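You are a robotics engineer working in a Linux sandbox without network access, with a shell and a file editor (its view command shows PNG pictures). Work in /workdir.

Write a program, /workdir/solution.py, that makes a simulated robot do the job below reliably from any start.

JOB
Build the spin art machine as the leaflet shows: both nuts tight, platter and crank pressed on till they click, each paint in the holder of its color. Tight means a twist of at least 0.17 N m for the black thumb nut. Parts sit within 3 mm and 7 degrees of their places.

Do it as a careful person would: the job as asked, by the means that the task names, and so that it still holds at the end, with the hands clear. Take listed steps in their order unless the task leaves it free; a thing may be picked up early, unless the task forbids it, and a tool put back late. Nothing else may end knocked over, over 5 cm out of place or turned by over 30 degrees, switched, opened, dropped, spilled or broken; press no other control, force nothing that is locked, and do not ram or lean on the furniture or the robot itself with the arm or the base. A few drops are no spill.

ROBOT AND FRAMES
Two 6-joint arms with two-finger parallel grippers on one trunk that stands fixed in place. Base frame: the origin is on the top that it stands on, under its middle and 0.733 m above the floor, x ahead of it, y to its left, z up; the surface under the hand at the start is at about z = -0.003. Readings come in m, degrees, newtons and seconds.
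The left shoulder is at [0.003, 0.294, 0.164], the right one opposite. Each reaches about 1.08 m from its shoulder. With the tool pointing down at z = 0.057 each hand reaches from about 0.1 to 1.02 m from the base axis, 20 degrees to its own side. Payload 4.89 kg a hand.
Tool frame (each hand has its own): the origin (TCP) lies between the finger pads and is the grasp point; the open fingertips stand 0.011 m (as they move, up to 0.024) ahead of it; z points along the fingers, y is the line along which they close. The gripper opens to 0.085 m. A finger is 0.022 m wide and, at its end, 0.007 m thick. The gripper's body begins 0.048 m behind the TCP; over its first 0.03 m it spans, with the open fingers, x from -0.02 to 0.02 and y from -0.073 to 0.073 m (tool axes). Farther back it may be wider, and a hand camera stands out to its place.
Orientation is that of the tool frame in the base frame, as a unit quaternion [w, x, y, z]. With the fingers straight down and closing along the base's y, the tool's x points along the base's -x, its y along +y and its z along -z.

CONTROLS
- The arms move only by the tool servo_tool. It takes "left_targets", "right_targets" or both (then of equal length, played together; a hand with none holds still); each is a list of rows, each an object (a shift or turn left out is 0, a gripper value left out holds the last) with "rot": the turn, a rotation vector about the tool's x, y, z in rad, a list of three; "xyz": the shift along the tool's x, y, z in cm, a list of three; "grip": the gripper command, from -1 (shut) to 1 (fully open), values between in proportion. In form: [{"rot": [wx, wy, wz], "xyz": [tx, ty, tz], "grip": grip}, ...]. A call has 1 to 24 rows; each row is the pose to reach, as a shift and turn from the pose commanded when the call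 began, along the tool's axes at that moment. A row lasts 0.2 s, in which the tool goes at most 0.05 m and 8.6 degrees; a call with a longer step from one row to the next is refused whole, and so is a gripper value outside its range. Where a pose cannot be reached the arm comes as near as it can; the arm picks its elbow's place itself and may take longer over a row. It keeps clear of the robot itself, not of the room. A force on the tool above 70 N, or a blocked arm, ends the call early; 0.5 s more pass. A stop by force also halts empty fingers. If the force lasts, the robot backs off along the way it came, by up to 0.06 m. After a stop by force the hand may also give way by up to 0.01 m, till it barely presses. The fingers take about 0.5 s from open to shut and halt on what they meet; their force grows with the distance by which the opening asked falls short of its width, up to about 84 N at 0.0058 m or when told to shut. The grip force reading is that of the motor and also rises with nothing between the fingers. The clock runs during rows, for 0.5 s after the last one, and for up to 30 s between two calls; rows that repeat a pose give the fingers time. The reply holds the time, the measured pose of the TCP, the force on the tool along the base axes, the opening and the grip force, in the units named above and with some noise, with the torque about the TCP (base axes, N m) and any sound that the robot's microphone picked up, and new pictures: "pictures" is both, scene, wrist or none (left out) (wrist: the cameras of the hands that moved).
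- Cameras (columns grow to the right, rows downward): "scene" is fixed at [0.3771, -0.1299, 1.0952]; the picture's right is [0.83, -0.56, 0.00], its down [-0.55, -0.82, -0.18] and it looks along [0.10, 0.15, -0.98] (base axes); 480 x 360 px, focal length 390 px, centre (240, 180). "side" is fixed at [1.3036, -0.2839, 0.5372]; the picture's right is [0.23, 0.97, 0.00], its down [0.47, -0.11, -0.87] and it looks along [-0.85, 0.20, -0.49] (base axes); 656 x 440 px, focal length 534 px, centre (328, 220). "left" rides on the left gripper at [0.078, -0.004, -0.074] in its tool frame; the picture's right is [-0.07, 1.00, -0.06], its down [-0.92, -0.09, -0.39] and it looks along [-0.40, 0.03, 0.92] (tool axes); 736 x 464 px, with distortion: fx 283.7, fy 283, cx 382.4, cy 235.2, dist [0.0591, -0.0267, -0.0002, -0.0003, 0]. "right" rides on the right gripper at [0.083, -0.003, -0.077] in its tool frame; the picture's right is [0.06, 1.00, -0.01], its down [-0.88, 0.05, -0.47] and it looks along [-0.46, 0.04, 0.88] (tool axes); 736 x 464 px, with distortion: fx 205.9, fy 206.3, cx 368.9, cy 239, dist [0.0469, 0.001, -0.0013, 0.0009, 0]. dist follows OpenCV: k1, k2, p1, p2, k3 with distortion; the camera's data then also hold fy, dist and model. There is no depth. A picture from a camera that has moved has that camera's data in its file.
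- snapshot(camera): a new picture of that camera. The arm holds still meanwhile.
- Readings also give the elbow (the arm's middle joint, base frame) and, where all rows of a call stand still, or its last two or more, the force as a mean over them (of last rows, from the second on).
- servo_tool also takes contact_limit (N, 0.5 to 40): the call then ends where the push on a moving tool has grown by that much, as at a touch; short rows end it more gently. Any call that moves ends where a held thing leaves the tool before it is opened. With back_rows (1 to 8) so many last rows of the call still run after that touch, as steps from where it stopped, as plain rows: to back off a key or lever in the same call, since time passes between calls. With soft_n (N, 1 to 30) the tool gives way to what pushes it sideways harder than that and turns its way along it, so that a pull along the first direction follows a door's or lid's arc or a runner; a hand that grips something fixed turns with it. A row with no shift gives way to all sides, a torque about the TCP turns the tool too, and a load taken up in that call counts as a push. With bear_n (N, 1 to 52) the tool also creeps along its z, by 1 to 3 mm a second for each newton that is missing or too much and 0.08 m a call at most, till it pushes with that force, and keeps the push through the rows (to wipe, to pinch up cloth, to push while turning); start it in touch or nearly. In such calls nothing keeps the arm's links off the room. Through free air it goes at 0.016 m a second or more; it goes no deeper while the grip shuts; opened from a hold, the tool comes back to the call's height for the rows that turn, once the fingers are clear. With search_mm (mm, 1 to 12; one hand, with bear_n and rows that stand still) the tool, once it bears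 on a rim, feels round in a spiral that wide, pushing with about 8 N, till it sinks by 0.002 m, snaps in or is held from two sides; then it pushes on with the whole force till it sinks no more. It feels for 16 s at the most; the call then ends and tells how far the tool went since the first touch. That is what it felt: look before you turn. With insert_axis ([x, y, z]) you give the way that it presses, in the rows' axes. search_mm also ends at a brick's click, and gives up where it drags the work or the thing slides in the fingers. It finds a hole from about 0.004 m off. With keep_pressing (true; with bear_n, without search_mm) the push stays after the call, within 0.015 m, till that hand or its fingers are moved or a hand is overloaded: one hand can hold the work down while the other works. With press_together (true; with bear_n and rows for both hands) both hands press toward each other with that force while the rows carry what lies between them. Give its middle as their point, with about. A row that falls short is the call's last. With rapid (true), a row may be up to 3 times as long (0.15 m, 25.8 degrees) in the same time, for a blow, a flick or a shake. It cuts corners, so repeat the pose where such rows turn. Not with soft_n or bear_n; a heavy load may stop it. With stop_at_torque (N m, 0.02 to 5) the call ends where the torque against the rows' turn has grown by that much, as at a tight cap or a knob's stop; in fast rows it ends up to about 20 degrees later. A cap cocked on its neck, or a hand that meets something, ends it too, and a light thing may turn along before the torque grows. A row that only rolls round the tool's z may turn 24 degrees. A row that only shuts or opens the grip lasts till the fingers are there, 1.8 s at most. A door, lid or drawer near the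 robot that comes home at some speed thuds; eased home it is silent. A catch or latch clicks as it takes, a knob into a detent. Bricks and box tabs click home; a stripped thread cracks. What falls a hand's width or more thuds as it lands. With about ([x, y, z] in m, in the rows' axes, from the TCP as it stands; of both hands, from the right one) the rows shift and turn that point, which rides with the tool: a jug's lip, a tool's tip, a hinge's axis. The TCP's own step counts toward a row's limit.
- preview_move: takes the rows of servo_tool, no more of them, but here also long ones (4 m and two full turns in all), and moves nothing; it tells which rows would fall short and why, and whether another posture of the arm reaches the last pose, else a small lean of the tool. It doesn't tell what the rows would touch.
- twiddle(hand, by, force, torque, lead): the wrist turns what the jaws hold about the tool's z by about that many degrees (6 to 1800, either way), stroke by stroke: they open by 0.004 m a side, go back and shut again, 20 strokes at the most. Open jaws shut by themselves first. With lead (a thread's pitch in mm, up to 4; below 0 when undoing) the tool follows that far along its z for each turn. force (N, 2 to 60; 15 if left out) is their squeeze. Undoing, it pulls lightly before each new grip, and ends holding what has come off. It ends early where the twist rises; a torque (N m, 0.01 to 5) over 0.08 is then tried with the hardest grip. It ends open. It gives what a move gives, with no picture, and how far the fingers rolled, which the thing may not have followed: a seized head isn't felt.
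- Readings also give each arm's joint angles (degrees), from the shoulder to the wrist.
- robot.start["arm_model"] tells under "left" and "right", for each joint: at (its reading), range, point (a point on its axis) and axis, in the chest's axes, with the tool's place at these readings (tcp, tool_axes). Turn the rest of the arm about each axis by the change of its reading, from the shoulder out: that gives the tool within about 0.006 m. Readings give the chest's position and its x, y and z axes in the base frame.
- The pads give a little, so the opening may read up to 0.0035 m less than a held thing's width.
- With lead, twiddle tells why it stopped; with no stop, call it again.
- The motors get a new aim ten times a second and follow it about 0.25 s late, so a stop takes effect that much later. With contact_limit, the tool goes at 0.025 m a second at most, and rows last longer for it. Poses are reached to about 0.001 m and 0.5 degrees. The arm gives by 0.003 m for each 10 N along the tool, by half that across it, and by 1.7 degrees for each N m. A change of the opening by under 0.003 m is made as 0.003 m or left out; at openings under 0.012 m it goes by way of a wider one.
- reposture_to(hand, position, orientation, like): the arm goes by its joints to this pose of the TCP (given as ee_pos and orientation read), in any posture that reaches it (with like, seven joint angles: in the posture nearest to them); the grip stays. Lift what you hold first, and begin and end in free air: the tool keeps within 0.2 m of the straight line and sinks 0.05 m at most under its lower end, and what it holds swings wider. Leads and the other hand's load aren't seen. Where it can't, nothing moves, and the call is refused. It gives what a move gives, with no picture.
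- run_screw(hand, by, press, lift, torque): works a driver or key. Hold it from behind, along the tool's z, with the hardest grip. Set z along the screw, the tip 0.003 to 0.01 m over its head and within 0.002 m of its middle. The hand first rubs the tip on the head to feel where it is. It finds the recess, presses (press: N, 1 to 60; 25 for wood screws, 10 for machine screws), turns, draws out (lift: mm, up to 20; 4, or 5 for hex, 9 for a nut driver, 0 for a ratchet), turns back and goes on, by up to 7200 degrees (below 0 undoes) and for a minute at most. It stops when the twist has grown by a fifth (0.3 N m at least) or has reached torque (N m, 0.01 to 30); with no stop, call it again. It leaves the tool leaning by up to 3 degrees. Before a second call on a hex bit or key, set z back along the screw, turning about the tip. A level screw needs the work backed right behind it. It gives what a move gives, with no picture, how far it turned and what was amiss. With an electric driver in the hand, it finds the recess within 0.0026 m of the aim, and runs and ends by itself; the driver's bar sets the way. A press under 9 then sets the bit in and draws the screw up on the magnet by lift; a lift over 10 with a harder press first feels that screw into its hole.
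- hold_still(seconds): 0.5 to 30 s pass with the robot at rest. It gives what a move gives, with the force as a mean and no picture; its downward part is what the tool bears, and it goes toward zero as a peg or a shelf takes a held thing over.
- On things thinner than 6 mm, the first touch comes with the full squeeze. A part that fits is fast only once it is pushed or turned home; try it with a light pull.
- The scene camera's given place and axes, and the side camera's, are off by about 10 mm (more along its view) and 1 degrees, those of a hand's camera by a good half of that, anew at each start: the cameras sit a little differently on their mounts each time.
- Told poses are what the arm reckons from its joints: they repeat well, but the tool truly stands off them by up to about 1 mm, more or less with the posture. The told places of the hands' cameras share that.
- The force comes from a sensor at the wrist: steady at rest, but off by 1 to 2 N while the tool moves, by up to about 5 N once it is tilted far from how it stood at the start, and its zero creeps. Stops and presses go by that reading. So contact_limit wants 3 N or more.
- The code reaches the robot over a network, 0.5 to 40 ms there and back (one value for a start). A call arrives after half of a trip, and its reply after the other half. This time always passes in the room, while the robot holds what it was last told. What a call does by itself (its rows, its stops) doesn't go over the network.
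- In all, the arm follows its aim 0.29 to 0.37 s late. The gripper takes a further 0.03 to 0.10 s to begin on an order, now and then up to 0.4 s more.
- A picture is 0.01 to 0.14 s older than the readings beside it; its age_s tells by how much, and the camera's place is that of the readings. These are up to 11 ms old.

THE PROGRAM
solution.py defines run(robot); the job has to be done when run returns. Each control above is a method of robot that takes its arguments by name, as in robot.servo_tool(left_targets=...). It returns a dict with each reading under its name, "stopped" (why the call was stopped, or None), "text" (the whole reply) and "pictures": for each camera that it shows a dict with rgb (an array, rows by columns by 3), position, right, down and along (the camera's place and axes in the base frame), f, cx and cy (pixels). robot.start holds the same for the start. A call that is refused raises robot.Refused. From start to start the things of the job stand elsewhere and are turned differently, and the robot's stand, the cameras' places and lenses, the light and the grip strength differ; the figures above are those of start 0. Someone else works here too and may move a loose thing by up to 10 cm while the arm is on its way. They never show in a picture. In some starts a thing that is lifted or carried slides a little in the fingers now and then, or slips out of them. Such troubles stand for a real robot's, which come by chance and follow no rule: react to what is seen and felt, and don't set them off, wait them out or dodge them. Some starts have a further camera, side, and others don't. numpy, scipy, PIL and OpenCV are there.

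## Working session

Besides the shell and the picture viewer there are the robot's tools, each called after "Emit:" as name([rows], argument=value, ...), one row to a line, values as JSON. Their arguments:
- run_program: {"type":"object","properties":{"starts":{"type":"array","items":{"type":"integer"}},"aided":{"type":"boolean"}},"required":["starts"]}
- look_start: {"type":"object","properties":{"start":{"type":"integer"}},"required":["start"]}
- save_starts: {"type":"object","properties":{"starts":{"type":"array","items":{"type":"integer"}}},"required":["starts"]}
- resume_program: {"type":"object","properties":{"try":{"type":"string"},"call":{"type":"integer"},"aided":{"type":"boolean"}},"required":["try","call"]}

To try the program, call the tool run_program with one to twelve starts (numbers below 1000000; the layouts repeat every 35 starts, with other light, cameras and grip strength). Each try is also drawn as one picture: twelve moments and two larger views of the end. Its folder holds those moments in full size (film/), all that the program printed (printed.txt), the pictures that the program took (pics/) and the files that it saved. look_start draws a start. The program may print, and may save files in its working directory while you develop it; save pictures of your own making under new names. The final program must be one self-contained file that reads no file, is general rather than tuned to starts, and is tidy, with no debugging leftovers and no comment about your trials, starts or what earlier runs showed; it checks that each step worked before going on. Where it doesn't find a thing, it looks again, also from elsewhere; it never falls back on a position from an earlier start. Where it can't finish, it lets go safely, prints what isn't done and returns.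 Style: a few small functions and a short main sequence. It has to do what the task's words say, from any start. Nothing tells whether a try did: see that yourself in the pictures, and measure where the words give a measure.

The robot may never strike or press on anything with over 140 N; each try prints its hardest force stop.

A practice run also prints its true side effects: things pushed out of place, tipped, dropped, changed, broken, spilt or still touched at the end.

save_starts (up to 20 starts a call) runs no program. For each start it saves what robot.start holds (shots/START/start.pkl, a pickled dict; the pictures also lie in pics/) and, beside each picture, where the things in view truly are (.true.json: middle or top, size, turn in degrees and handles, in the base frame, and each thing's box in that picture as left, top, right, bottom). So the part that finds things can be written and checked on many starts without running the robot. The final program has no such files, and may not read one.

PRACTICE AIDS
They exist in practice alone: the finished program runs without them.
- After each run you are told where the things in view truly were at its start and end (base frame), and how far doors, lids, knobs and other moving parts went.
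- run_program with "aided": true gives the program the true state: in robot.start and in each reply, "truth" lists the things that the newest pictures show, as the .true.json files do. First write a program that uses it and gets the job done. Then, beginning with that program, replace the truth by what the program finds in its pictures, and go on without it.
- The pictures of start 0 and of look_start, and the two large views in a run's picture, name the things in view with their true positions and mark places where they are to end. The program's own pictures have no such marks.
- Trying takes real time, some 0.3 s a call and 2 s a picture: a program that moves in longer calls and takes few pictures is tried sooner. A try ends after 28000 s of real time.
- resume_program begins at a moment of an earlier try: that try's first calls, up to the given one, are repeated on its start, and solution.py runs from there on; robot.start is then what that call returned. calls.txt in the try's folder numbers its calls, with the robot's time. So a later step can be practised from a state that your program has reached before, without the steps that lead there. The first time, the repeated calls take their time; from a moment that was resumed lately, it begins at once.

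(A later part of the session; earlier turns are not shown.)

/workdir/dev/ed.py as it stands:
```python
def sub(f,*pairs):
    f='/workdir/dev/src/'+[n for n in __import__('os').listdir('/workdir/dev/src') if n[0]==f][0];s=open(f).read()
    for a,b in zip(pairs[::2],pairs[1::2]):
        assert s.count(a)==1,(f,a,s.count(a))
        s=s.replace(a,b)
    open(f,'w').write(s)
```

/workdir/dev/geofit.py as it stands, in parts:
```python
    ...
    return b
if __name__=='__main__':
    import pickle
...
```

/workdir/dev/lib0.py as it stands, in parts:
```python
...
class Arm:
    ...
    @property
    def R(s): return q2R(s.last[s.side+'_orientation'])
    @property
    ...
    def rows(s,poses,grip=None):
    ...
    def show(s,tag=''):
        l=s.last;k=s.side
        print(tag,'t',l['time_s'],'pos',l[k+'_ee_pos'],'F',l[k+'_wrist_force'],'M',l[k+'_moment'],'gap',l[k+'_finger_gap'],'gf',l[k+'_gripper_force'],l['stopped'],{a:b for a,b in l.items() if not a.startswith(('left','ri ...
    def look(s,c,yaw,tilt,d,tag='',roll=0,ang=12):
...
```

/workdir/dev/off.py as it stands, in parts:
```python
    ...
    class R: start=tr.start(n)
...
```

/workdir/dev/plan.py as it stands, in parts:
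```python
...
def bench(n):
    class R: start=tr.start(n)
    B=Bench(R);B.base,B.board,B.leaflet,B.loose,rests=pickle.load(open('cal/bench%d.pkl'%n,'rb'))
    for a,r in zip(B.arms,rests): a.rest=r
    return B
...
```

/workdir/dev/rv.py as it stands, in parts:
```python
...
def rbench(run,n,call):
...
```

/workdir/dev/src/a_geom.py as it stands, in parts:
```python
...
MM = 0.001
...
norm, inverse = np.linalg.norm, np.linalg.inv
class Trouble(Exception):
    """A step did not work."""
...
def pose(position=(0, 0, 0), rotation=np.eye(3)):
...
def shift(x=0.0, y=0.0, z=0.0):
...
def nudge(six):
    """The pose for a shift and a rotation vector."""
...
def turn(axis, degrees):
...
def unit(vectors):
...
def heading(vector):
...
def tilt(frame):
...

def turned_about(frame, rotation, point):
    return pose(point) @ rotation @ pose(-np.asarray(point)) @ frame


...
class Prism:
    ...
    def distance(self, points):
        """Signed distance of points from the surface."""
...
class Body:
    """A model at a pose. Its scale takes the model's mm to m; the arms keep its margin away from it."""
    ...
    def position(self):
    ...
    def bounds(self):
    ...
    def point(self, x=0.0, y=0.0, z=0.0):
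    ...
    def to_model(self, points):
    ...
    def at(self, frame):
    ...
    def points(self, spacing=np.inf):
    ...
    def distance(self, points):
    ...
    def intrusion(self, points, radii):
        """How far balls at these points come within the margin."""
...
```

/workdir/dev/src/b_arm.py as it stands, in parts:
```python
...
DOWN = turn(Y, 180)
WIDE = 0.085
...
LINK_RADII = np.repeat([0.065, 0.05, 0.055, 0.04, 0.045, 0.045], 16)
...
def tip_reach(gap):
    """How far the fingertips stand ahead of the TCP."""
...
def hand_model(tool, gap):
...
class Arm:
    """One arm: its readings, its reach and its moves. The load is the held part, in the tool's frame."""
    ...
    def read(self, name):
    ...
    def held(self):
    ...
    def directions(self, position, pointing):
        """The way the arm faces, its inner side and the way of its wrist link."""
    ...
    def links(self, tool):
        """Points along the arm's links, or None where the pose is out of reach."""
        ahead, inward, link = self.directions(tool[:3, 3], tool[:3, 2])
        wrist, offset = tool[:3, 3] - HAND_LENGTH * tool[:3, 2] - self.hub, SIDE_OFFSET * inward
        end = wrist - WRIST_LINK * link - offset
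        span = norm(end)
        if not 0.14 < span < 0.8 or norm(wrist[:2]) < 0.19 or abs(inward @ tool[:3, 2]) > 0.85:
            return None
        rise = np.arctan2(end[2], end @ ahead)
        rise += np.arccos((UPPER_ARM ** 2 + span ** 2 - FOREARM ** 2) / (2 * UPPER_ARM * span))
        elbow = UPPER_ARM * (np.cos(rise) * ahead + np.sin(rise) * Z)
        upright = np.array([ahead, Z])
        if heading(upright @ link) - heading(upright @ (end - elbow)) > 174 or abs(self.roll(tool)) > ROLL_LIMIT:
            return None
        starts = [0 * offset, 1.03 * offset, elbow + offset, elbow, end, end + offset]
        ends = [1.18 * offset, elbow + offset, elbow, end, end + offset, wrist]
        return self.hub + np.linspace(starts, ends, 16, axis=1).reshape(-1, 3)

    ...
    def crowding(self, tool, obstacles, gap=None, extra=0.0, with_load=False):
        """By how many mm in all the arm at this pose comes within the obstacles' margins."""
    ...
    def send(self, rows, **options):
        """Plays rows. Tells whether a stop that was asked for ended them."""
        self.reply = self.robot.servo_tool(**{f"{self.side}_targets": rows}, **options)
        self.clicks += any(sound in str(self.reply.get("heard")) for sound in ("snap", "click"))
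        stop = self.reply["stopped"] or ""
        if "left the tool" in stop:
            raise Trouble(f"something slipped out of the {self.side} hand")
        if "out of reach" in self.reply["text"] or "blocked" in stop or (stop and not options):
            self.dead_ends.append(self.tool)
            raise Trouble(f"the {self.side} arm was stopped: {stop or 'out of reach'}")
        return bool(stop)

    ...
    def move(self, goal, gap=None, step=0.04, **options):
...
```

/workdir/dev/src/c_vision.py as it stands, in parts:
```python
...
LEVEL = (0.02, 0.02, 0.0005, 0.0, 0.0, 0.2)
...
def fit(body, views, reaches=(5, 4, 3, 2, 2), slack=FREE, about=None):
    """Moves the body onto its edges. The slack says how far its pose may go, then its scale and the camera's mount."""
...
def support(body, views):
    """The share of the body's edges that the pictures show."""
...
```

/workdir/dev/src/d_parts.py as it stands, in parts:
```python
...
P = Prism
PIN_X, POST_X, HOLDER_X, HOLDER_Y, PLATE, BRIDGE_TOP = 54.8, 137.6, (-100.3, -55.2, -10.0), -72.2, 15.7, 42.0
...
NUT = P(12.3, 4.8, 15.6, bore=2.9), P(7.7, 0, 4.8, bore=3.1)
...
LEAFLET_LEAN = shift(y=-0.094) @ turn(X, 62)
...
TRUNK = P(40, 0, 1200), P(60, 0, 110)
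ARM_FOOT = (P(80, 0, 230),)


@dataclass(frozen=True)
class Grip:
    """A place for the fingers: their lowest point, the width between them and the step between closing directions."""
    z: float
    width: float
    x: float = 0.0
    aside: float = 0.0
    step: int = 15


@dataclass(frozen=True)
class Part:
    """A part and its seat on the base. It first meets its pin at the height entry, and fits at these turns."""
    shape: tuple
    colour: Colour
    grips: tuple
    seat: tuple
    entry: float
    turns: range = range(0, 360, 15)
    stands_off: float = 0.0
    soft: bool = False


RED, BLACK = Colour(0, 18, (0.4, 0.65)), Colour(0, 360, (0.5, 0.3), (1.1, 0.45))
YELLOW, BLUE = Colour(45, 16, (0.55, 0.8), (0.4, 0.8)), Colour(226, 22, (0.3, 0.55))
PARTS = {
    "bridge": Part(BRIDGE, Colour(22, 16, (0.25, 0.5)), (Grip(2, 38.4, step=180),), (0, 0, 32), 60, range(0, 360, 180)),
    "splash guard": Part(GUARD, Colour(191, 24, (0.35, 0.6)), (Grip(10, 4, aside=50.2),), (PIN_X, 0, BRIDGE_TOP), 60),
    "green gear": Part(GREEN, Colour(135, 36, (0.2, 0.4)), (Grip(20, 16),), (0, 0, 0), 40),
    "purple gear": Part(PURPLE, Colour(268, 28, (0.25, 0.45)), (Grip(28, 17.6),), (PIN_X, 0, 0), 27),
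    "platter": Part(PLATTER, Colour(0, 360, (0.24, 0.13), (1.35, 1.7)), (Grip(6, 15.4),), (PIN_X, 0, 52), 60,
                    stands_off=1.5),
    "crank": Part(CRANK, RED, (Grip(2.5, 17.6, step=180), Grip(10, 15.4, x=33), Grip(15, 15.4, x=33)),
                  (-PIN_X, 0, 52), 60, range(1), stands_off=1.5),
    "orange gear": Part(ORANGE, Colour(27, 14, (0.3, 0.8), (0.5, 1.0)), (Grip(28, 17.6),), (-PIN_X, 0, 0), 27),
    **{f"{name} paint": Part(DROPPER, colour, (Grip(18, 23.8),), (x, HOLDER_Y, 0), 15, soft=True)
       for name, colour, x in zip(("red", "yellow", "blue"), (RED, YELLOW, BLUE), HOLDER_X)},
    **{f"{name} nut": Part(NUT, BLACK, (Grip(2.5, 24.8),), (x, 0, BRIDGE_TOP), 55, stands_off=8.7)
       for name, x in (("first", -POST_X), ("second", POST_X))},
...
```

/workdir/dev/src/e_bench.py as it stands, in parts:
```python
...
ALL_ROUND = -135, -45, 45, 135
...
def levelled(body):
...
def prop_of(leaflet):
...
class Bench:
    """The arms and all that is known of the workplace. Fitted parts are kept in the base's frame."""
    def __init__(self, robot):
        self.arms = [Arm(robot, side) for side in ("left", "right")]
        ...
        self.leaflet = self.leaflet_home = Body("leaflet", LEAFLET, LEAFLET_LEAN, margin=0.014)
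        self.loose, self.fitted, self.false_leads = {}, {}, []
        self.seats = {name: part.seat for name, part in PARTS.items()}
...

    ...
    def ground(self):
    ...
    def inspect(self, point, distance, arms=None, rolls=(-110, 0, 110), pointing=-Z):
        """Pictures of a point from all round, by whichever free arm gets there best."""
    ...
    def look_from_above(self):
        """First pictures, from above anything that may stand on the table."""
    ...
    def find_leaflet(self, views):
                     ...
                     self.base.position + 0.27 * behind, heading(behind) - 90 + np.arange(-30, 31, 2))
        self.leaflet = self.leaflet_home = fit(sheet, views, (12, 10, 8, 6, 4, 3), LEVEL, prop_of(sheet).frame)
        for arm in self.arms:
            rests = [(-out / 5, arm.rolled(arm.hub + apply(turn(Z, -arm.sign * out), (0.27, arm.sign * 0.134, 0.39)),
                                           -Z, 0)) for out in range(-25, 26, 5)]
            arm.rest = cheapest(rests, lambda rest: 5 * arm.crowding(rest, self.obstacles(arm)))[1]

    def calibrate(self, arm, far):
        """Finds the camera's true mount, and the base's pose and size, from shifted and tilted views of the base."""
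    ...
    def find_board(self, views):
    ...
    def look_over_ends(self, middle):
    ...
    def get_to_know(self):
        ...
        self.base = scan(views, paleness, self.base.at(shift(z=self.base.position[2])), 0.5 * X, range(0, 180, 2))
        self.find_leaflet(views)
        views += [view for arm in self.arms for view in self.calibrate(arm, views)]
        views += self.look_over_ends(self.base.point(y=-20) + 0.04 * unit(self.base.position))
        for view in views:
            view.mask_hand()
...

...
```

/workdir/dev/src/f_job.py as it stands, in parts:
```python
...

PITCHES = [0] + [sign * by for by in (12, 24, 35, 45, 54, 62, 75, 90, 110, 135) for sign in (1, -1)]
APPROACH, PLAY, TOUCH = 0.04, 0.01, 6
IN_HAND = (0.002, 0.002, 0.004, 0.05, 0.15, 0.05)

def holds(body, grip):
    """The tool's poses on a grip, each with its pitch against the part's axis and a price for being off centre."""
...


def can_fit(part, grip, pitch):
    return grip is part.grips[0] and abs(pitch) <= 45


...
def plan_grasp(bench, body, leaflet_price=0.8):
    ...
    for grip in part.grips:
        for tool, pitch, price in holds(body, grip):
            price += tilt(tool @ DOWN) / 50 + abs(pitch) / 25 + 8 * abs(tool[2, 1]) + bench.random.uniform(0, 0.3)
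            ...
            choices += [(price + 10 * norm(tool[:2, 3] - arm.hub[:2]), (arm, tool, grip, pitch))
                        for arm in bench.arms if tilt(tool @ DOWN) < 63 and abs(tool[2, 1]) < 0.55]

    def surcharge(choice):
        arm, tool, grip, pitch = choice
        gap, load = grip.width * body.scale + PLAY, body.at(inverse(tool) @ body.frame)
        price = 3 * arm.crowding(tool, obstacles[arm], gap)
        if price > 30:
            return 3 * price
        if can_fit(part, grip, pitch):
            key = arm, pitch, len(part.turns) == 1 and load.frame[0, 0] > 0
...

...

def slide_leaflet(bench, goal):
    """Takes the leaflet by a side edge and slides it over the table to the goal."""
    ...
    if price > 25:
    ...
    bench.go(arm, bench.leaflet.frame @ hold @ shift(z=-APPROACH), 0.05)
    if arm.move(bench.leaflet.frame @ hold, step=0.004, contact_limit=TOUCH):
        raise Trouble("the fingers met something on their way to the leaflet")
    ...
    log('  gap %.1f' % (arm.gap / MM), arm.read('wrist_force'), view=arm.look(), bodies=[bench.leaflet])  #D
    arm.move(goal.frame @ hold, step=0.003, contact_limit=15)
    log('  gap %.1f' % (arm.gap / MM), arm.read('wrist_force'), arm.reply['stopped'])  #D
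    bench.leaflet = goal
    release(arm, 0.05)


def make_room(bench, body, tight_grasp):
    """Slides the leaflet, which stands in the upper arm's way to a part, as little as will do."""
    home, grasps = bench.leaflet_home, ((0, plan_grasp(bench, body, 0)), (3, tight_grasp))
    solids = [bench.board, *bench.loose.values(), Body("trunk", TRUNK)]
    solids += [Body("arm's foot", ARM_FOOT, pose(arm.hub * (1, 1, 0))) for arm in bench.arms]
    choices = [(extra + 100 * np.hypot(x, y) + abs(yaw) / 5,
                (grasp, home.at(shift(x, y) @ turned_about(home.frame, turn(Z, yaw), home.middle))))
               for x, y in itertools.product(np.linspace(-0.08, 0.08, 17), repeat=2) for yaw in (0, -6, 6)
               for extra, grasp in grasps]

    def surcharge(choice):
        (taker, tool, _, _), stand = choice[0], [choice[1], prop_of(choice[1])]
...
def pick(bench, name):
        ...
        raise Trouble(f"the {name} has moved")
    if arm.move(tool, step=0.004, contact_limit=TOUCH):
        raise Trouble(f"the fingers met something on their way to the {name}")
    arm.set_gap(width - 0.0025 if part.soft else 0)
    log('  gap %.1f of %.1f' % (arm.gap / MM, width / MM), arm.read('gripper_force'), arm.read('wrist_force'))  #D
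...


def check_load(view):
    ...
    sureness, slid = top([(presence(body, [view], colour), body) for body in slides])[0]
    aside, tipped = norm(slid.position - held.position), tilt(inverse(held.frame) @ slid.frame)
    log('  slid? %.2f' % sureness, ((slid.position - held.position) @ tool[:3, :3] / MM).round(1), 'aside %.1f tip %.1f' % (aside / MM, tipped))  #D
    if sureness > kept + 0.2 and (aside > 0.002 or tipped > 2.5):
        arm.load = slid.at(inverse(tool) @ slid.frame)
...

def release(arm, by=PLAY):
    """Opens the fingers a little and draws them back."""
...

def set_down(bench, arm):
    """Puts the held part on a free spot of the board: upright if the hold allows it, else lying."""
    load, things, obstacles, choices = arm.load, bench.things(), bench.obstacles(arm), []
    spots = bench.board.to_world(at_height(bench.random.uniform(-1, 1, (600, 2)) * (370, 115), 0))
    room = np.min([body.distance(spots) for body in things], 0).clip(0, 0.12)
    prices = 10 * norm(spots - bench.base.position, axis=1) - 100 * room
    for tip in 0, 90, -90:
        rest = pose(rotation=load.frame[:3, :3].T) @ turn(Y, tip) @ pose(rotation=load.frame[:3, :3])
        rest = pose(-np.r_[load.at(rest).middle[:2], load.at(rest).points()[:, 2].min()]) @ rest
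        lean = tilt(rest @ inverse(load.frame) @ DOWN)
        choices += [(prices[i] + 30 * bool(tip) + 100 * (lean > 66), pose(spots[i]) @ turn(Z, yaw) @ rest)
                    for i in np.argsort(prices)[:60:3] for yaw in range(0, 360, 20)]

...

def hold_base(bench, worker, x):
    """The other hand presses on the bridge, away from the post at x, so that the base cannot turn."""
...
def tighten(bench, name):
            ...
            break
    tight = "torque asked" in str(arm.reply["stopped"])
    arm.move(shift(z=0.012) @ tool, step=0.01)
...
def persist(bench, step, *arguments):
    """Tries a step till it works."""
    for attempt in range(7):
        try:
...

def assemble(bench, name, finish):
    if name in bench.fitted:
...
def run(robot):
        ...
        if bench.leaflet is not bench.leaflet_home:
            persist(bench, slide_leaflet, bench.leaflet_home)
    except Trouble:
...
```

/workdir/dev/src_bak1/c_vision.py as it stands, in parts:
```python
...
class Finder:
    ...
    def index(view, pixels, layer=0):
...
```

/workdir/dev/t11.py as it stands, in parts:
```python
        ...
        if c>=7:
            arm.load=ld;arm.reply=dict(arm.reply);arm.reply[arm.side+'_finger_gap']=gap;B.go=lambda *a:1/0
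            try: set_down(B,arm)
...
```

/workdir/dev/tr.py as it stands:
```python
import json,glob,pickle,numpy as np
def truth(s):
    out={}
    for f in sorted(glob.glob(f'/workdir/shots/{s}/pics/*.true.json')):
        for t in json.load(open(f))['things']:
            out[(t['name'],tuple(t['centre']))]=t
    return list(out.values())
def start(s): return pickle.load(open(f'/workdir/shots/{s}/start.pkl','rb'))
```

```bash
cd /workdir/dev; rm -rf src_bak2; cp -r src src_bak2; python - <<'E'
from ed import sub
import re
s=open('src/f_job.py').read()
a=s.index('def holds(body, grip):');b=s.index('def can_fit')
s=s[:a]+s[b:]
s=s.replace('PITCHES = [0] + [sign * by for by in (12, 24, 35, 45, 54, 62, 75, 90, 110, 135) for sign in (1, -1)]\n','')
open('src/f_job.py','w').write(s)
sub('d','''ARM_FOOT = (P(80, 0, 230),)
''','''ARM_FOOT = (P(80, 0, 230),)
PITCHES = [0] + [sign * by for by in (12, 24, 35, 45, 54, 62, 75, 90, 110, 135) for sign in (1, -1)]
''',
'''    """A place for the fingers: their lowest point, the width between them and the step between closing directions."""''',
'''    """Fingers across an axis: their lowest point, the width between them and the step between closing directions."""''',
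'''    step: int = 15
''','''    step: int = 15

    def holds(self, body):
        """The tool's poses, each with its pitch against the part's axis and a price for being off centre."""
        first, reach = heading(body.frame[2]) * (self.step < 180), tip_reach(self.width * body.scale)
        for yaw, pitch in itertools.product(first + np.arange(0, 360, self.step), PITCHES):
            for inset in (1, 4, 7.5, 11, 14) if pitch else (11,):
                height = self.z * body.scale + inset * MM * abs(np.sin(np.radians(pitch)))
                crossing = shift(x=self.x * body.scale) @ turn(Z, yaw) @ shift(y=self.aside * body.scale, z=height)
                back = shift(x=np.sign(pitch) * (11 - inset) * MM, z=0.004 * (abs(pitch) > 62) - reach)
                tool = body.frame @ crossing @ DOWN @ turn(Y, pitch) @ back
                if abs(tool[2, 1]) < 0.55:
                    yield tool, pitch, abs(inset - np.interp(abs(pitch), (0, 62, 75), (11, 1, 4))) / 8


@dataclass(frozen=True)
class Pinch:
    """Fingers on two faces: the height midway, the thickness and how far the tips go past the axis at x."""
    z: float
    width: float
    x: float = 0.0
    past: float = 3.0

    def holds(self, body):
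        middle = body.frame @ shift(self.x * body.scale, 0, self.z * body.scale)
        back = self.past * body.scale - tip_reach(self.width * body.scale)
        for yaw, roll, aside in itertools.product(range(0, 360, 6), (90, -90), (0, 4, -4, 7, -7)):
            yield middle @ turn(Z, yaw) @ turn(Y, 90) @ turn(Z, roll) @ shift(aside * MM, 0, back), 90, 2 + abs(aside) / 8
''',
'(Grip(20, 16),), (0, 0, 0), 40)','(Grip(20, 16), Pinch(4.2, 8.3, past=-27)), (0, 0, 0), 40)',
'''(1.35, 1.7)), (Grip(6, 15.4),), (PIN_X, 0, 52), 60,
                    stands_off=1.5),''','''(1.35, 1.7)), (Grip(6, 15.4), Pinch(2.1, 4.2, past=-25)),
                    (PIN_X, 0, 52), 60, stands_off=1.5),''',
'''Grip(15, 15.4, x=33)),
                  (-PIN_X''','''Grip(15, 15.4, x=33),
                               Pinch(6.6, 13.3), Pinch(16.6, 33.3, x=33)), (-PIN_X''',
'(Grip(28, 17.6),), (-PIN_X, 0, 0), 27)','(Grip(28, 17.6), Pinch(13.6, 8.2, past=-27)),\n                        (-PIN_X, 0, 0), 27)',
'(Grip(2.5, 24.8),), (x, 0, BRIDGE_TOP), 55, stands_off=8.7)','(Grip(2.5, 24.8), Pinch(7.8, 15.6)), (x, 0, BRIDGE_TOP), 55, stands_off=8.7)')
sub('b','0.14 < span < 0.8 or','0.14 < span < 0.81 or')
sub('e','''        self.leaflet = self.leaflet_home = fit(sheet, views, (12, 10, 8, 6, 4, 3), LEVEL, prop_of(sheet).frame)
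        for arm in self.arms:
''','''        self.leaflet = fit(sheet, views, (12, 10, 8, 6, 4, 3), LEVEL, prop_of(sheet).frame)
        log('leaflet', prop_of(self.leaflet).position.round(3), heading(self.leaflet.frame[:3, 0]).round(), '%.2f' % support(self.leaflet, views))  #D
        self.choose_rests()

    def refind_leaflet(self):
        self.find_leaflet(self.inspect(prop_of(self.leaflet).point(y=-200), 0.36, None, ALL_ROUND))

    def choose_rests(self):
        """Each arm rests high and to its own side, but with its shoulder well clear of the leaflet."""
        for arm in self.arms:
            obstacles = self.obstacles(arm) + [replace(self.leaflet, margin=0.045)]
''',
'lambda rest: 5 * arm.crowding(rest, self.obstacles(arm)))[1]','lambda rest: arm.crowding(rest, obstacles))[1]',
'''        self.find_leaflet(views)
        self.find_board(views)
''','''        self.find_leaflet(views)
        self.leaflet_home = self.leaflet
        self.find_board(views)
''',
'self.loose, self.fitted, self.false_leads = {}, {}, []','self.loose, self.fitted, self.false_leads, self.tried_holds = {}, {}, [], []')
sub('f','for tool, pitch, price in holds(body, grip):','for tool, pitch, price in grip.holds(body):',
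' if tilt(tool @ DOWN) < 63 and abs(tool[2, 1]) < 0.55]',' if tilt(tool @ DOWN) < STEEPEST + 1]',
'APPROACH, PLAY, TOUCH = 0.04, 0.01, 6','APPROACH, PLAY, TOUCH, STEEPEST = 0.04, 0.01, 6, 62',
'''        price = 3 * arm.crowding(tool, obstacles[arm], gap)
        if price > 30:
            return 3 * price
''','''        price = np.interp(arm.crowding(tool, obstacles[arm], gap), (0, 1.5, 1000), (0, 4.5, 8000))
        if price > 100:
            return 3 * price
        price += 8 * sum(norm((tried - tool) * (1, 1, 1, 20)) < 0.3 for tried in bench.tried_holds)
''',
'''    if arm.move(tool, step=0.004, contact_limit=TOUCH):
        raise Trouble(f"the fingers met something on their way to the {name}")
''','''    bench.tried_holds.append(tool)
    arm.move(tool, step=0.004, contact_limit=TOUCH)
    short = (inverse(arm.tool) @ tool)[2, 3]
    log('  short by %.1f' % (short / MM), arm.reply['stopped'])  #D
    if short > 0.003:
        raise Trouble(f"the fingers met something on their way to the {name}")
''',
'.at(inverse(tool) @ body.frame)\n    arm.move(shift(z=0.03)','.at(shift(z=short) @ inverse(tool) @ body.frame)\n    arm.move(shift(z=0.03)',
'''    aside, tipped = norm(slid.position - held.position), tilt(inverse(held.frame) @ slid.frame)
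''','''    aside = norm(np.cross(slid.position - held.position, unit(view.eye - held.position)))
    tipped = tilt(inverse(held.frame) @ slid.frame)
''','(aside > 0.002 or tipped > 2.5)','(aside > 0.003 or tipped > 6)',
'for attempt in range(7):','for attempt in range(10):',
'''def set_down(bench, arm):
    """Puts the held part on a free spot of the board: upright if the hold allows it, else lying."""
    load, things, obstacles, choices = arm.load, bench.things(), bench.obstacles(arm), []
''','''def ways_to_rest(load):
    """Priced turns in which a held part can be let go: near enough upright to settle so, or lying on its side."""
    def price_lying(rest):
        tool = rest @ inverse(load.frame)
        return np.ptp(load.at(rest).bounds[:, 2]) / MM + 100 * abs(tool[2, 1]) + tilt(tool @ DOWN) / 20

    ways = [(30, min((turn(X, 90) @ turn(Z, spin) for spin in range(0, 360, 3)), key=price_lying))]
    lean, upright = max(0, tilt(inverse(load.frame) @ DOWN) - STEEPEST), load.at(pose())
    if lean < 0.7 * heading((upright.middle[2], load.shape[0].r * load.scale)):
        ways.append((0, turn(unit(np.cross(Z, load.frame[2, :3])), lean)))
    return ways


def set_down(bench, arm):
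    """Puts the held part on a free spot of the board from which it is easily taken again."""
    load, things, obstacles, choices = arm.load, bench.things(), bench.obstacles(arm), []
''',
'''    for tip in 0, 90, -90:
        rest = pose(rotation=load.frame[:3, :3].T) @ turn(Y, tip) @ pose(rotation=load.frame[:3, :3])
        rest = pose(-np.r_[load.at(rest).middle[:2], load.at(rest).points()[:, 2].min()]) @ rest
        lean = tilt(rest @ inverse(load.frame) @ DOWN)
        choices += [(prices[i] + 30 * bool(tip) + 100 * (lean > 66), pose(spots[i]) @ turn(Z, yaw) @ rest)
''','''    for price, rest in ways_to_rest(load):
        rest = pose(-np.r_[load.at(rest).middle[:2], load.at(rest).bounds[0, 2]]) @ rest
        choices += [(prices[i] + price, pose(spots[i]) @ turn(Z, yaw) @ rest)
''',
'''    arm.move(goal.frame @ hold, step=0.003, contact_limit=15)
''','''    if arm.grips:
        arm.move(goal.frame @ hold, step=0.003, contact_limit=15)
        bench.leaflet = goal.at(arm.tool @ inverse(hold))
''',
'''    bench.leaflet = goal
    release(arm, 0.05)
''','''    release(arm, 0.05)
    bench.refind_leaflet()


def restore_leaflet(bench):
    def astray():
        return norm(bench.leaflet.middle - bench.leaflet_home.middle) > 0.025

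    bench.refind_leaflet()
    if astray():
        slide_leaflet(bench, bench.leaflet_home)
    if astray():
        raise Trouble("the leaflet is not back in its place")
''',
'persist(bench, slide_leaflet, bench.leaflet_home)','persist(bench, restore_leaflet)')
E
grep -n "swing" src/*; cat > reh.py <<'E'
# kinematic rehearsal: python reh.py layouts [v]
exec(open('off.py').read())
import os,inspect as insp,traceback
def state(n):
    for d in sorted(glob.glob('/workdir/runs/*_start*'),reverse=True):
        if int(d.split('start')[1])%35==n:
            f=sorted(glob.glob(d+'/state*.txt'),key=lambda f:int(f.split('state')[1][:-4]))
            if f:
                st=eval(open(f[0]).read())
                if len(st['loose'])==12: return st
    if os.path.exists('cal/bench%d.pkl'%n):
        base,board,leaf,loose,_=pickle.load(open('cal/bench%d.pkl'%n,'rb'));pk=lambda o:(o.frame,o.scale)
        return dict(base=pk(base),board=pk(board),leaflet=pk(leaf),loose={k:pk(v) for k,v in loose.items()})
class Fake:
    class Refused(Exception): pass
    def __init__(s,n): s.start=tr.start(n);s.q=dict(s.start,stopped=None,text='');s.t=0;s.notes=[];s.B=None
    def put(s,side,p): s.q[side+'_ee_pos']=p[:3,3].copy();s.q[side+'_orientation']=np.roll(Rotation.from_matrix(p[:3,:3]).as_quat(),1)
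    def servo_tool(s,**k):
        side=[x for x in('left','right') if x+'_targets' in k][0];a=[a for a in s.B.arms if a.side==side][0];t0=a.tool;rows=k[side+'_targets'];s.t+=.2*len(rows)+.5
        fs=[f.function for f in insp.stack(0)][2:];fs=[f for f in fs if f not in('follow','move','persist','assemble','run','<module>','place','go','send','<lambda>','rehearse')]
        if 'grip' in rows[-1]:
            g=(rows[-1]['grip']+1)/2*WIDE;f=0
            if fs[:2]==['set_gap','pick']: g=[x for x in insp.stack(0) if x.function=='pick'][0].frame.f_locals['width'];f=50
            if fs[:2]==['set_gap','slide_leaflet']: g,f=.003,50
            s.q[side+'_finger_gap'],s.q[side+'_gripper_force']=g,f
        o=[x for x in s.B.arms if x is not a][0];ol=o.links(o.tool);W={}
        for r in rows[::-1][::2][::-1]:
            p=t0@nudge(np.r_[np.array(r.get('xyz',[0,0,0]))/100,r.get('rot',[0,0,0])]);L=a.links(p)
            if L is None: W['REACH']=(0,0);continue
            H=hand_model(p,a.gap).points(14);Pn=np.r_[L,H];R=np.r_[LINK_RADII-.004*(np.arange(96)<16),np.zeros(len(H))]
            for b in s.B.things()+s.B.ground()+[Body('trunk',TRUNK),hand_model(o.tool,o.gap)]:
                if b.name=='leaflet' and fs[0] in('slide_leaflet','release','set_gap') and 'slide_leaflet' in fs: continue
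                if b.name not in('leaflet','trunk','hand') and 'travel' not in fs and 'spin' not in fs: d=b.distance(L)-LINK_RADII
                elif not replace(b,margin=.008).intrusion(Pn,R): continue
                else: d=b.distance(Pn)-R
                if d.min()<(.006 if b.name in('leaflet','trunk','hand') else .001): W[b.name]=min(W.get(b.name,(9,0)),(round(d.min()/MM),int(min(6,d.argmin()//16))))
            if ol is not None:
                d=(norm(Pn[::3,None]-ol[::2],axis=2)-R[::3,None]-LINK_RADII[::2]).min()
                if d<.015: W['arm']=min(W.get('arm',(99,0)),(round(d/MM),0))
        if W: s.notes.append('%s %s %s %s'%(s.step,side[0],'<'.join(fs),W))
        s.put(side,p);s.q['stopped']='touch' if fs[0]=='hold_base' and 'contact_limit' in k else None;s.q['heard']='snap' if 'bear_n' in k else None
        return dict(s.q)
    def twiddle(s,**k): s.t+=150;return dict(s.q,stopped='torque asked')
class V0:
    def __init__(s,a): s.arm=a
Arm.look=lambda a:V0(a);fit=lambda b,*a,**k:b;presence=lambda *a:1;check_load=lambda v:None;Bench.track_base=lambda b,v:True
V0.without=lambda s,b:s
def _seek(b,name,*a): b.loose[name]=b.true
_loc=Bench.locate
def locate(b,name):
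    o=b.loose[name]
    if 3<tilt(o.frame)<31 and b.moved.get(name): o=levelled(o);o=o.at(shift(z=b.board.position[2]-o.position[2])@o.frame)
    b.true=o;b.moved[name]=1;return _loc(b,name)
Bench.seek=_seek;Bench.locate=locate;Bench.find_leaflet=lambda b,v:b.choose_rests()
_touch=touch
def touch(b,a,t): _touch(b,a,t);return BRIDGE_TOP+NUT[0].z1
def rehearse(n,verbose):
    global hook,log,scan,fit_base,support,print
    st=state(n)
    if not st: return
    F=Fake(n);F.step='survey';out=[];t0=time.time()
    def log(*a,**k):
        l=' '.join(map(str,a))
        if l.startswith('====='): F.step=a[1].replace(' ','')[:7]
        c=__import__('re').search(r'cost (-?[\d.]+|inf)',l);lim=dict(inspect=32,grasp=36,set=26,slide=0,make=0,reach=22,hold=8).get(l.split()[0],99)
        if c and (float(c[1])>lim or verbose) or 'TROUBLE' in l: F.notes.append(F.step+' '+l)
    def know(B):
        B.look_from_above()
        for k in 'base','board','leaflet': setattr(B,k,replace(getattr(B,k),frame=np.array(st[k][0]),scale=st[k][1]))
        B.choose_rests();B.leaflet_home=B.leaflet
        for a in B.arms: B.calibrate(a,[])
        B.look_over_ends(B.base.point(y=-20)+0.04*unit(B.base.position))
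        B.loose={m:Body(m,PARTS[m].shape,np.array(v[0]),v[1]) for m,v in st['loose'].items()}
    def hook(r,B,todo):
        F.B=B;B.leaflet=replace(B.leaflet,frame=np.array(st['leaflet'][0]));B.base=B.base.at(np.array(st['base'][0]));know(B)
    fit_base=lambda b,*a:b;support=lambda *a:1;import builtins;print=lambda *a:out.append(a[0])
    try: run(F)
    except Exception: out.append(traceback.format_exc()[-600:])
    print=builtins.print;print('##',n,out[-1],'%.0f s robot, %.0f cpu'%(F.t,time.time()-t0));seen=set()
    for l in F.notes:
        if l[:25] not in seen or verbose: seen.add(l[:25]);print('  ',' '.join(l.replace("'",'').split())[:170],flush=True)
    sys.stdout.flush()
if __name__=='__main__':
    for n in eval(sys.argv[1]): rehearse(n,len(sys.argv)>2)
E
export OMP_NUM_THREADS=1 OPENBLAS_NUM_THREADS=1; (timeout 550 python reh.py [30,0,6] > o0 2>&1 &  timeout 550 python reh.py [11,19,14] > o1 2>&1; wait); cat o0 o1
```

```text
src/a_geom.py:75:def swing(start, end):
## 30 (bench, *arguments)
  File "/workdir/dev/src/f_job.py", line 391, in assemble
    place(bench, name)
    ~~~~~^^^^^^^^^^^^^
  File "/workdir/dev/src/f_job.py", line 260, in place
    arm, ready = pick(bench, name)
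                 ~~~~^^^^^^^^^^^^^
  File "/workdir/dev/src/f_job.py", line 117, in pick
    part, body = PARTS[name], bench.locate(name)
                              ~~~~~~~~~~~~^^^^^^
  File "/workdir/dev/reh.py", line 53, in locate
    b.true=o;b.moved[name]=1;return _loc(b,name)
             ^^^^^^^
AttributeError: 'Bench' object has no attribute 'moved'. Did you mean: 'hover'?
 112 s robot, 1 cpu
## 0 (bench, *arguments)
  File "/workdir/dev/src/f_job.py", line 391, in assemble
    place(bench, name)
    ~~~~~^^^^^^^^^^^^^
  File "/workdir/dev/src/f_job.py", line 260, in place
    arm, ready = pick(bench, name)
                 ~~~~^^^^^^^^^^^^^
  File "/workdir/dev/src/f_job.py", line 117, in pick
    part, body = PARTS[name], bench.locate(name)
                              ~~~~~~~~~~~~^^^^^^
  File "/workdir/dev/reh.py", line 53, in locate
    b.true=o;b.moved[name]=1;return _loc(b,name)
             ^^^^^^^
AttributeError: 'Bench' object has no attribute 'moved'. Did you mean: 'hover'?
 111 s robot, 1 cpu
## 6 (bench, *arguments)
  File "/workdir/dev/src/f_job.py", line 391, in assemble
    place(bench, name)
    ~~~~~^^^^^^^^^^^^^
  File "/workdir/dev/src/f_job.py", line 260, in place
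    arm, ready = pick(bench, name)
                 ~~~~^^^^^^^^^^^^^
  File "/workdir/dev/src/f_job.py", line 117, in pick
    part, body = PARTS[name], bench.locate(name)
                              ~~~~~~~~~~~~^^^^^^
  File "/workdir/dev/reh.py", line 53, in locate
    b.true=o;b.moved[name]=1;return _loc(b,name)
             ^^^^^^^
AttributeError: 'Bench' object has no attribute 'moved'. Did you mean: 'hover'?
 112 s robot, 1 cpu
## 11 (bench, *arguments)
  File "/workdir/dev/src/f_job.py", line 391, in assemble
    place(bench, name)
    ~~~~~^^^^^^^^^^^^^
  File "/workdir/dev/src/f_job.py", line 260, in place
    arm, ready = pick(bench, name)
                 ~~~~^^^^^^^^^^^^^
  File "/workdir/dev/src/f_job.py", line 117, in pick
    part, body = PARTS[name], bench.locate(name)
                              ~~~~~~~~~~~~^^^^^^
  File "/workdir/dev/reh.py", line 53, in locate
    b.true=o;b.moved[name]=1;return _loc(b,name)
             ^^^^^^^
AttributeError: 'Bench' object has no attribute 'moved'. Did you mean: 'hover'?
 110 s robot, 1 cpu
## 19 (bench, *arguments)
  File "/workdir/dev/src/f_job.py", line 391, in assemble
    place(bench, name)
    ~~~~~^^^^^^^^^^^^^
  File "/workdir/dev/src/f_job.py", line 260, in place
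    arm, ready = pick(bench, name)
                 ~~~~^^^^^^^^^^^^^
  File "/workdir/dev/src/f_job.py", line 117, in pick
    part, body = PARTS[name], bench.locate(name)
                              ~~~~~~~~~~~~^^^^^^
  File "/workdir/dev/reh.py", line 53, in locate
    b.true=o;b.moved[name]=1;return _loc(b,name)
             ^^^^^^^
AttributeError: 'Bench' object has no attribute 'moved'. Did you mean: 'hover'?
 111 s robot, 1 cpu
## 14 (bench, *arguments)
  File "/workdir/dev/src/f_job.py", line 391, in assemble
    place(bench, name)
    ~~~~~^^^^^^^^^^^^^
  File "/workdir/dev/src/f_job.py", line 260, in place
    arm, ready = pick(bench, name)
                 ~~~~^^^^^^^^^^^^^
  File "/workdir/dev/src/f_job.py", line 117, in pick
    part, body = PARTS[name], bench.locate(name)
                              ~~~~~~~~~~~~^^^^^^
  File "/workdir/dev/reh.py", line 53, in locate
    b.true=o;b.moved[name]=1;return _loc(b,name)
             ^^^^^^^
AttributeError: 'Bench' object has no attribute 'moved'. Did you mean: 'hover'?
 111 s robot, 1 cpu
```

```bash
cd /workdir/dev; sed -i 's/^Bench.seek=_seek;/Bench.moved={};Bench.seek=_seek;/; s/F=Fake(n);/F=Fake(n);Bench.moved={};/; s/format_exc()\[-600:\]/format_exc()[-300:]/' reh.py; cat > rh <<'E'
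export OMP_NUM_THREADS=1 OPENBLAS_NUM_THREADS=1
python reh.py "list($1)[0::2]" $2 > o0 2>&1 &
python reh.py "list($1)[1::2]" $2 > o1 2>&1; wait; cat o0 o1
E
python - <<'E'
s=open('src/a_geom.py').read();a=s.index('def swing');b=s.index('def turned_about');open('src/a_geom.py','w').write(s[:a]+s[b:])
E
bash rh [30,11,0,19,6,14]
```

```text
## 30 Not done: crank, platter, red paint, yellow paint, blue paint. 910 s robot, 169 cpu
   crank grasp crank at [ 0.8408 -0.3547 0.0111] tilt 91 right cost 63.8 pitch 62 tooltilt 29 gripz 10 crowd 0.5 leaf 55
   crank make room cost 65.4
   crank slide leaflet right cost 43.6 [-0.77 0.21 -0.64 0.22] by [ 0.08 -0.08 0. ] 6
   crank TROUBLE the leaflet is out of reach
## 0 The spin art machine is built. 1150 s robot, 55 cpu
## 6 The spin art machine is built. 1108 s robot, 31 cpu
## 11 The spin art machine is built. 1156 s robot, 43 cpu
   purpleg make room cost 3.2
   purpleg slide leaflet right cost 12.6 [-0.77 0.21 -0.64 0.09] by [0.01 0.03 0. ] 0
   bluepai slide leaflet right cost 13.2 [-0.77 0.21 -0.64 0.09] by [-0.01 -0.03 0. ] 0
## 19 The spin art machine is built. 1111 s robot, 49 cpu
   firstnu r travel<hold_base<tighten {arm: (11, 0)}
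   firstnu r travel<tighten {arm: (12, 0)}
   crank grasp crank at [ 0.7532 -0.4011 0.0098] tilt 93 left cost 36.2 pitch 90 tooltilt 36 gripz 16.6 crowd 0.0 leaf 0
## 14 The spin art machine is built. 1098 s robot, 32 cpu
```

```bash
cd /workdir/dev; for d in 013_start14 013_start22 014_start38 013_start15; do echo $d; grep -v "   up \|seek" ../runs/$d/log.txt | grep "leaflet (\|inspect\|grasp .* at\|set down\|hold \|reach over\|slide" | grep -B1 -A0 "leaflet (" | sed 's/  */ /g' | cut -c1-120 | head -14; done; echo; grep -v "   up \|seek" ../runs/014_start36/log.txt | grep "leaflet (\|inspect\|grasp .* at\|set down\|hold \|reach over\|slide" | grep -B2 "leaflet (0.2[56]" | sed 's/  */ /g' | cut -c1-120
```

```text
013_start14
 2 3 T spin art leaflet (0.185, -0.035, 0.124) 0 98.0
 20 24 inspect [ 0.499 -0.092 0.022] left cost 7 dist 0.17 [-0. -0. -1.]
 21 31 T spin art leaflet (0.186, -0.035, 0.124) 0 98.0
--
 99 172 grasp purple gear at [ 0.5693 -0.4282 0.0028] tilt 0 right cost 6.1 pitch 0 tooltilt 0 gripz 28 crowd 0.0 leaf 0
 106 189 T spin art leaflet (0.191, -0.035, 0.124) 0 99.0
--
 371 954 set down crank [ 0.477 -0.291 0.003] cost -9.3 tilt 0 tooltilt 62
 373 959 T spin art leaflet (0.199, -0.036, 0.124) 0 101.0
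 374 961 T spin art leaflet (0.2, -0.036, 0.124) 0 101.0
 377 968 T spin art leaflet (0.201, -0.036, 0.124) 0 102.0
013_start22
 2 4 T spin art leaflet (0.202, 0.048, 0.128) 0 85.0
--
 372 1042 set down crank [ 0.549 -0.272 0.008] cost -9.0 tilt 0 tooltilt 62
 378 1058 T spin art leaflet (0.2, 0.05, 0.128) 0 84.0
--
 427 1146 grasp platter at [0.5435 0.4535 0.0076] tilt 0 left cost 7.4 pitch -24 tooltilt 24 gripz 6 crowd 0.0 leaf 0
 435 1168 T spin art leaflet (0.203, 0.051, 0.128) 0 83.0
--
 488 1249 grasp yellow paint at [0.6429 0.4628 0.0079] tilt 0 left cost 9.6 pitch -35 tooltilt 35 gripz 18 crowd 0.0 lea
 497 1273 T spin art leaflet (0.215, 0.054, 0.128) 0 80.0
014_start38
 1 2 T spin art leaflet (0.268, -0.093, 0.124) 0 88.0
--
 99 175 slide leaflet left cost 13.8 [ 0. 0.2 -1. 0.3] by [-0.02 0.03 0. ] 6
 103 198 T spin art leaflet (0.275, -0.092, 0.125) 1 87.0
 105 202 T spin art leaflet (0.254, -0.062, 0.127) 1 81.0
 106 203 T spin art leaflet (0.253, -0.062, 0.124) 0 81.0
--
 215 422 grasp orange gear at [ 0.4665 -0.4277 0.0028] tilt 0 right cost 5.2 pitch 0 tooltilt 0 gripz 28 crowd 0.0 leaf 
 216 428 T spin art leaflet (0.255, -0.062, 0.124) 0 81.0
 219 434 T spin art leaflet (0.257, -0.062, 0.124) 0 82.0
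--
 412 1145 set down crank [ 0.601 -0.345 0.003] cost -9.1 tilt 0 tooltilt 62
 414 1152 T spin art leaflet (0.263, -0.064, 0.124) 0 83.0
 415 1154 T spin art leaflet (0.276, -0.066, 0.124) 0 86.0
013_start15
 2 4 T spin art leaflet (0.171, 0.005, 0.132) 0 90.0
--
 479 1204 grasp platter at [0.5596 0.388 0.0113] tilt 0 left cost 6.1 pitch 0 tooltilt 0 gripz 6 crowd 0.0 leaf 0
 486 1221 T spin art leaflet (0.173, 0.005, 0.132) 0 89.0
--
 514 1262 grasp red paint at [0.6502 0.3875 0.0112] tilt 0 left cost 6.6 pitch 0 tooltilt 0 gripz 18 crowd 0.0 leaf 0
 521 1284 T spin art leaflet (0.174, 0.005, 0.132) 0 89.0

 162 320 T spin art leaflet (0.211, -0.104, 0.126) 1 78.0
 164 325 T spin art leaflet (0.243, -0.05, 0.127) 1 77.0
 165 327 T spin art leaflet (0.251, -0.043, 0.127) 1 78.0
--
 167 331 inspect [ 0.706 -0.457 0.005] right cost 7 dist 0.12 [-0. -0. -1.]
 175 346 grasp orange gear at [ 0.7068 -0.4574 0.0044] tilt 0 right cost 7.8 pitch 0 tooltilt 0 gripz 28 crowd 0.0 leaf 
 182 364 T spin art leaflet (0.259, -0.041, 0.125) 0 79.0
--
 378 992 grasp crank at [ 0.6415 -0.4414 0.0125] tilt 90 right cost 16.3 pitch 62 tooltilt 28 gripz 15 crowd 0.0 leaf 1
 383 1005 set down crank [ 0.473 -0.305 0.005] cost -9.3 tilt 0 tooltilt 62
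 385 1010 T spin art leaflet (0.263, -0.042, 0.125) 0 81.0
 386 1011 T spin art leaflet (0.264, -0.042, 0.125) 0 81.0
 387 1015 T spin art leaflet (0.264, -0.043, 0.125) 0 81.0
 389 1018 T spin art leaflet (0.266, -0.043, 0.125) 0 81.0
```

```bash
cd /workdir/dev; cat > t24.py <<'E'
from rv import *
def leaf(b,x,y,yaw): return b.leaflet.at(pose((x,y,b.board.position[2]-.012))@turn(Z,yaw)@LEAFLET_LEAN)
for run,n,side,call,L in (13,14,1,101,(.191,-.035,99)),(13,22,0,430,(.203,.051,83)),(13,22,0,491,(.215,.054,80)),(14,36,1,178,(.259,-.041,79)),(14,38,1,218,(.257,-.062,82)),(13,15,0,482,(.173,.005,89)),(13,15,0,517,(.174,.005,89)),(14,46,1,122,(.258,-.054,79)),(14,46,1,0,(.227,-.073,77)),(14,46,1,98,(.228,-.068,77)):
    b=rbench(run,n,900);a=b.arms[side];L=leaf(b,*L)
    t=np.array(b.shots[min(b.shots,key=lambda c:abs(c-call))][0])@shift(z=.04*(call!=98)) if call else a.rest
    P=a.links(t);d=L.distance(P)-LINK_RADII;F=prop_of(L)
    ahead,inward,_=a.directions(t[:3,3],t[:3,2])
    e=np.array([L.point(s*210,y,-4) for s in(-1,1) for y in range(0,301,10)])-a.hub;q=np.c_[e@inward,e@ahead,e[:,2]];r=norm(q[:,1:],axis=1)+(q[:,0]>.3);i=r.argmin()
    print(n,call,'sh %.0f up %.0f'%(d[:16].min()/MM,d[16:32].min()/MM),'end in leaf',F.to_model(P[15]).round(),'tip',F.to_model(a.hub+.21*inward).round(),'edge axial %.0f radial %.0f'%(q[i,0]/MM,r[i]/MM),'elev %.0f'%heading([(P[31]-P[16])@ahead,(P[31]-P[16])[2]]))
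E
python t24.py
```

```text
14 101 sh 43 up 20 end in leaf [-217.  123.  173.] tip [-170.  101.  173.] edge axial 207 radial 96 elev 74
22 430 sh 67 up 20 end in leaf [196. 147. 168.] tip [145. 134. 168.] edge axial 173 radial 130 elev 70
22 491 sh 41 up 15 end in leaf [210. 117. 168.] tip [169.  85. 168.] edge axial 221 radial 85 elev 58
36 178 sh 43 up 18 end in leaf [-252.  111.  171.] tip [-201.  108.  171.] edge axial 207 radial 94 elev 59
38 218 sh 35 up 24 end in leaf [-227.  112.  173.] tip [-177.  101.  173.] edge axial 193 radial 92 elev 87
15 482 sh 28 up 28 end in leaf [259.  85. 165.] tip [208.  74. 165.] edge axial 222 radial 66 elev 74
15 517 sh 32 up 28 end in leaf [258.  91. 165.] tip [207.  81. 165.] edge axial 219 radial 73 elev 65
46 122 sh 47 up 8 end in leaf [-239.  119.  166.] tip [-187.  117.  166.] edge axial 191 radial 105 elev 66
46 0 sh 21 up 30 end in leaf [-218.   93.  166.] tip [-166.   96.  166.] edge axial 162 radial 84 elev 110
46 98 sh 47 up -3 end in leaf [-227.  122.  166.] tip [-177.  134.  166.] edge axial 152 radial 110 elev 73
```

```bash
cd /workdir/dev; cat >> t24.py <<'E'
    u=unit(P[31]-P[16]);pn=np.cross(inward,u);pn*=np.sign(pn@ahead)
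    e=np.array([L.point(s*210,y,-4) for s in(-1,1) for y in range(0,301,3)]+[L.point(x,300,-4) for x in range(-210,211,3)])-a.hub
    q=np.c_[e@inward,np.hypot(e@pn,np.minimum(e@u,0))]/MM
    print('     ',' '.join('%d:%.0f'%(a1,q[q[:,0]<a1,1].min() if (q[:,0]<a1).any() else 999) for a1 in range(160,241,10)))
E
python t24.py | grep "^  "
```

```text
      160:999 170:999 180:999 190:999 200:35 210:30 220:25 230:21 240:16
      160:999 170:60 180:58 190:55 200:53 210:50 220:48 230:45 240:43
      160:999 170:999 180:999 190:999 200:999 210:1 220:1 230:1 240:1
      160:999 170:999 180:999 190:999 200:999 210:2 220:1 230:1 240:0
      160:999 170:999 180:999 190:51 200:49 210:47 220:45 230:43 240:41
      160:999 170:999 180:999 190:999 200:999 210:999 220:1 230:1 240:1
      160:999 170:999 180:999 190:999 200:999 210:999 220:1 230:1 240:1
      160:999 170:999 180:999 190:22 200:21 210:21 220:21 230:20 240:20
      160:122 170:74 180:74 190:74 200:74 210:74 220:74 230:74 240:74
      160:41 170:41 180:41 190:41 200:41 210:41 220:41 230:41 240:41
```

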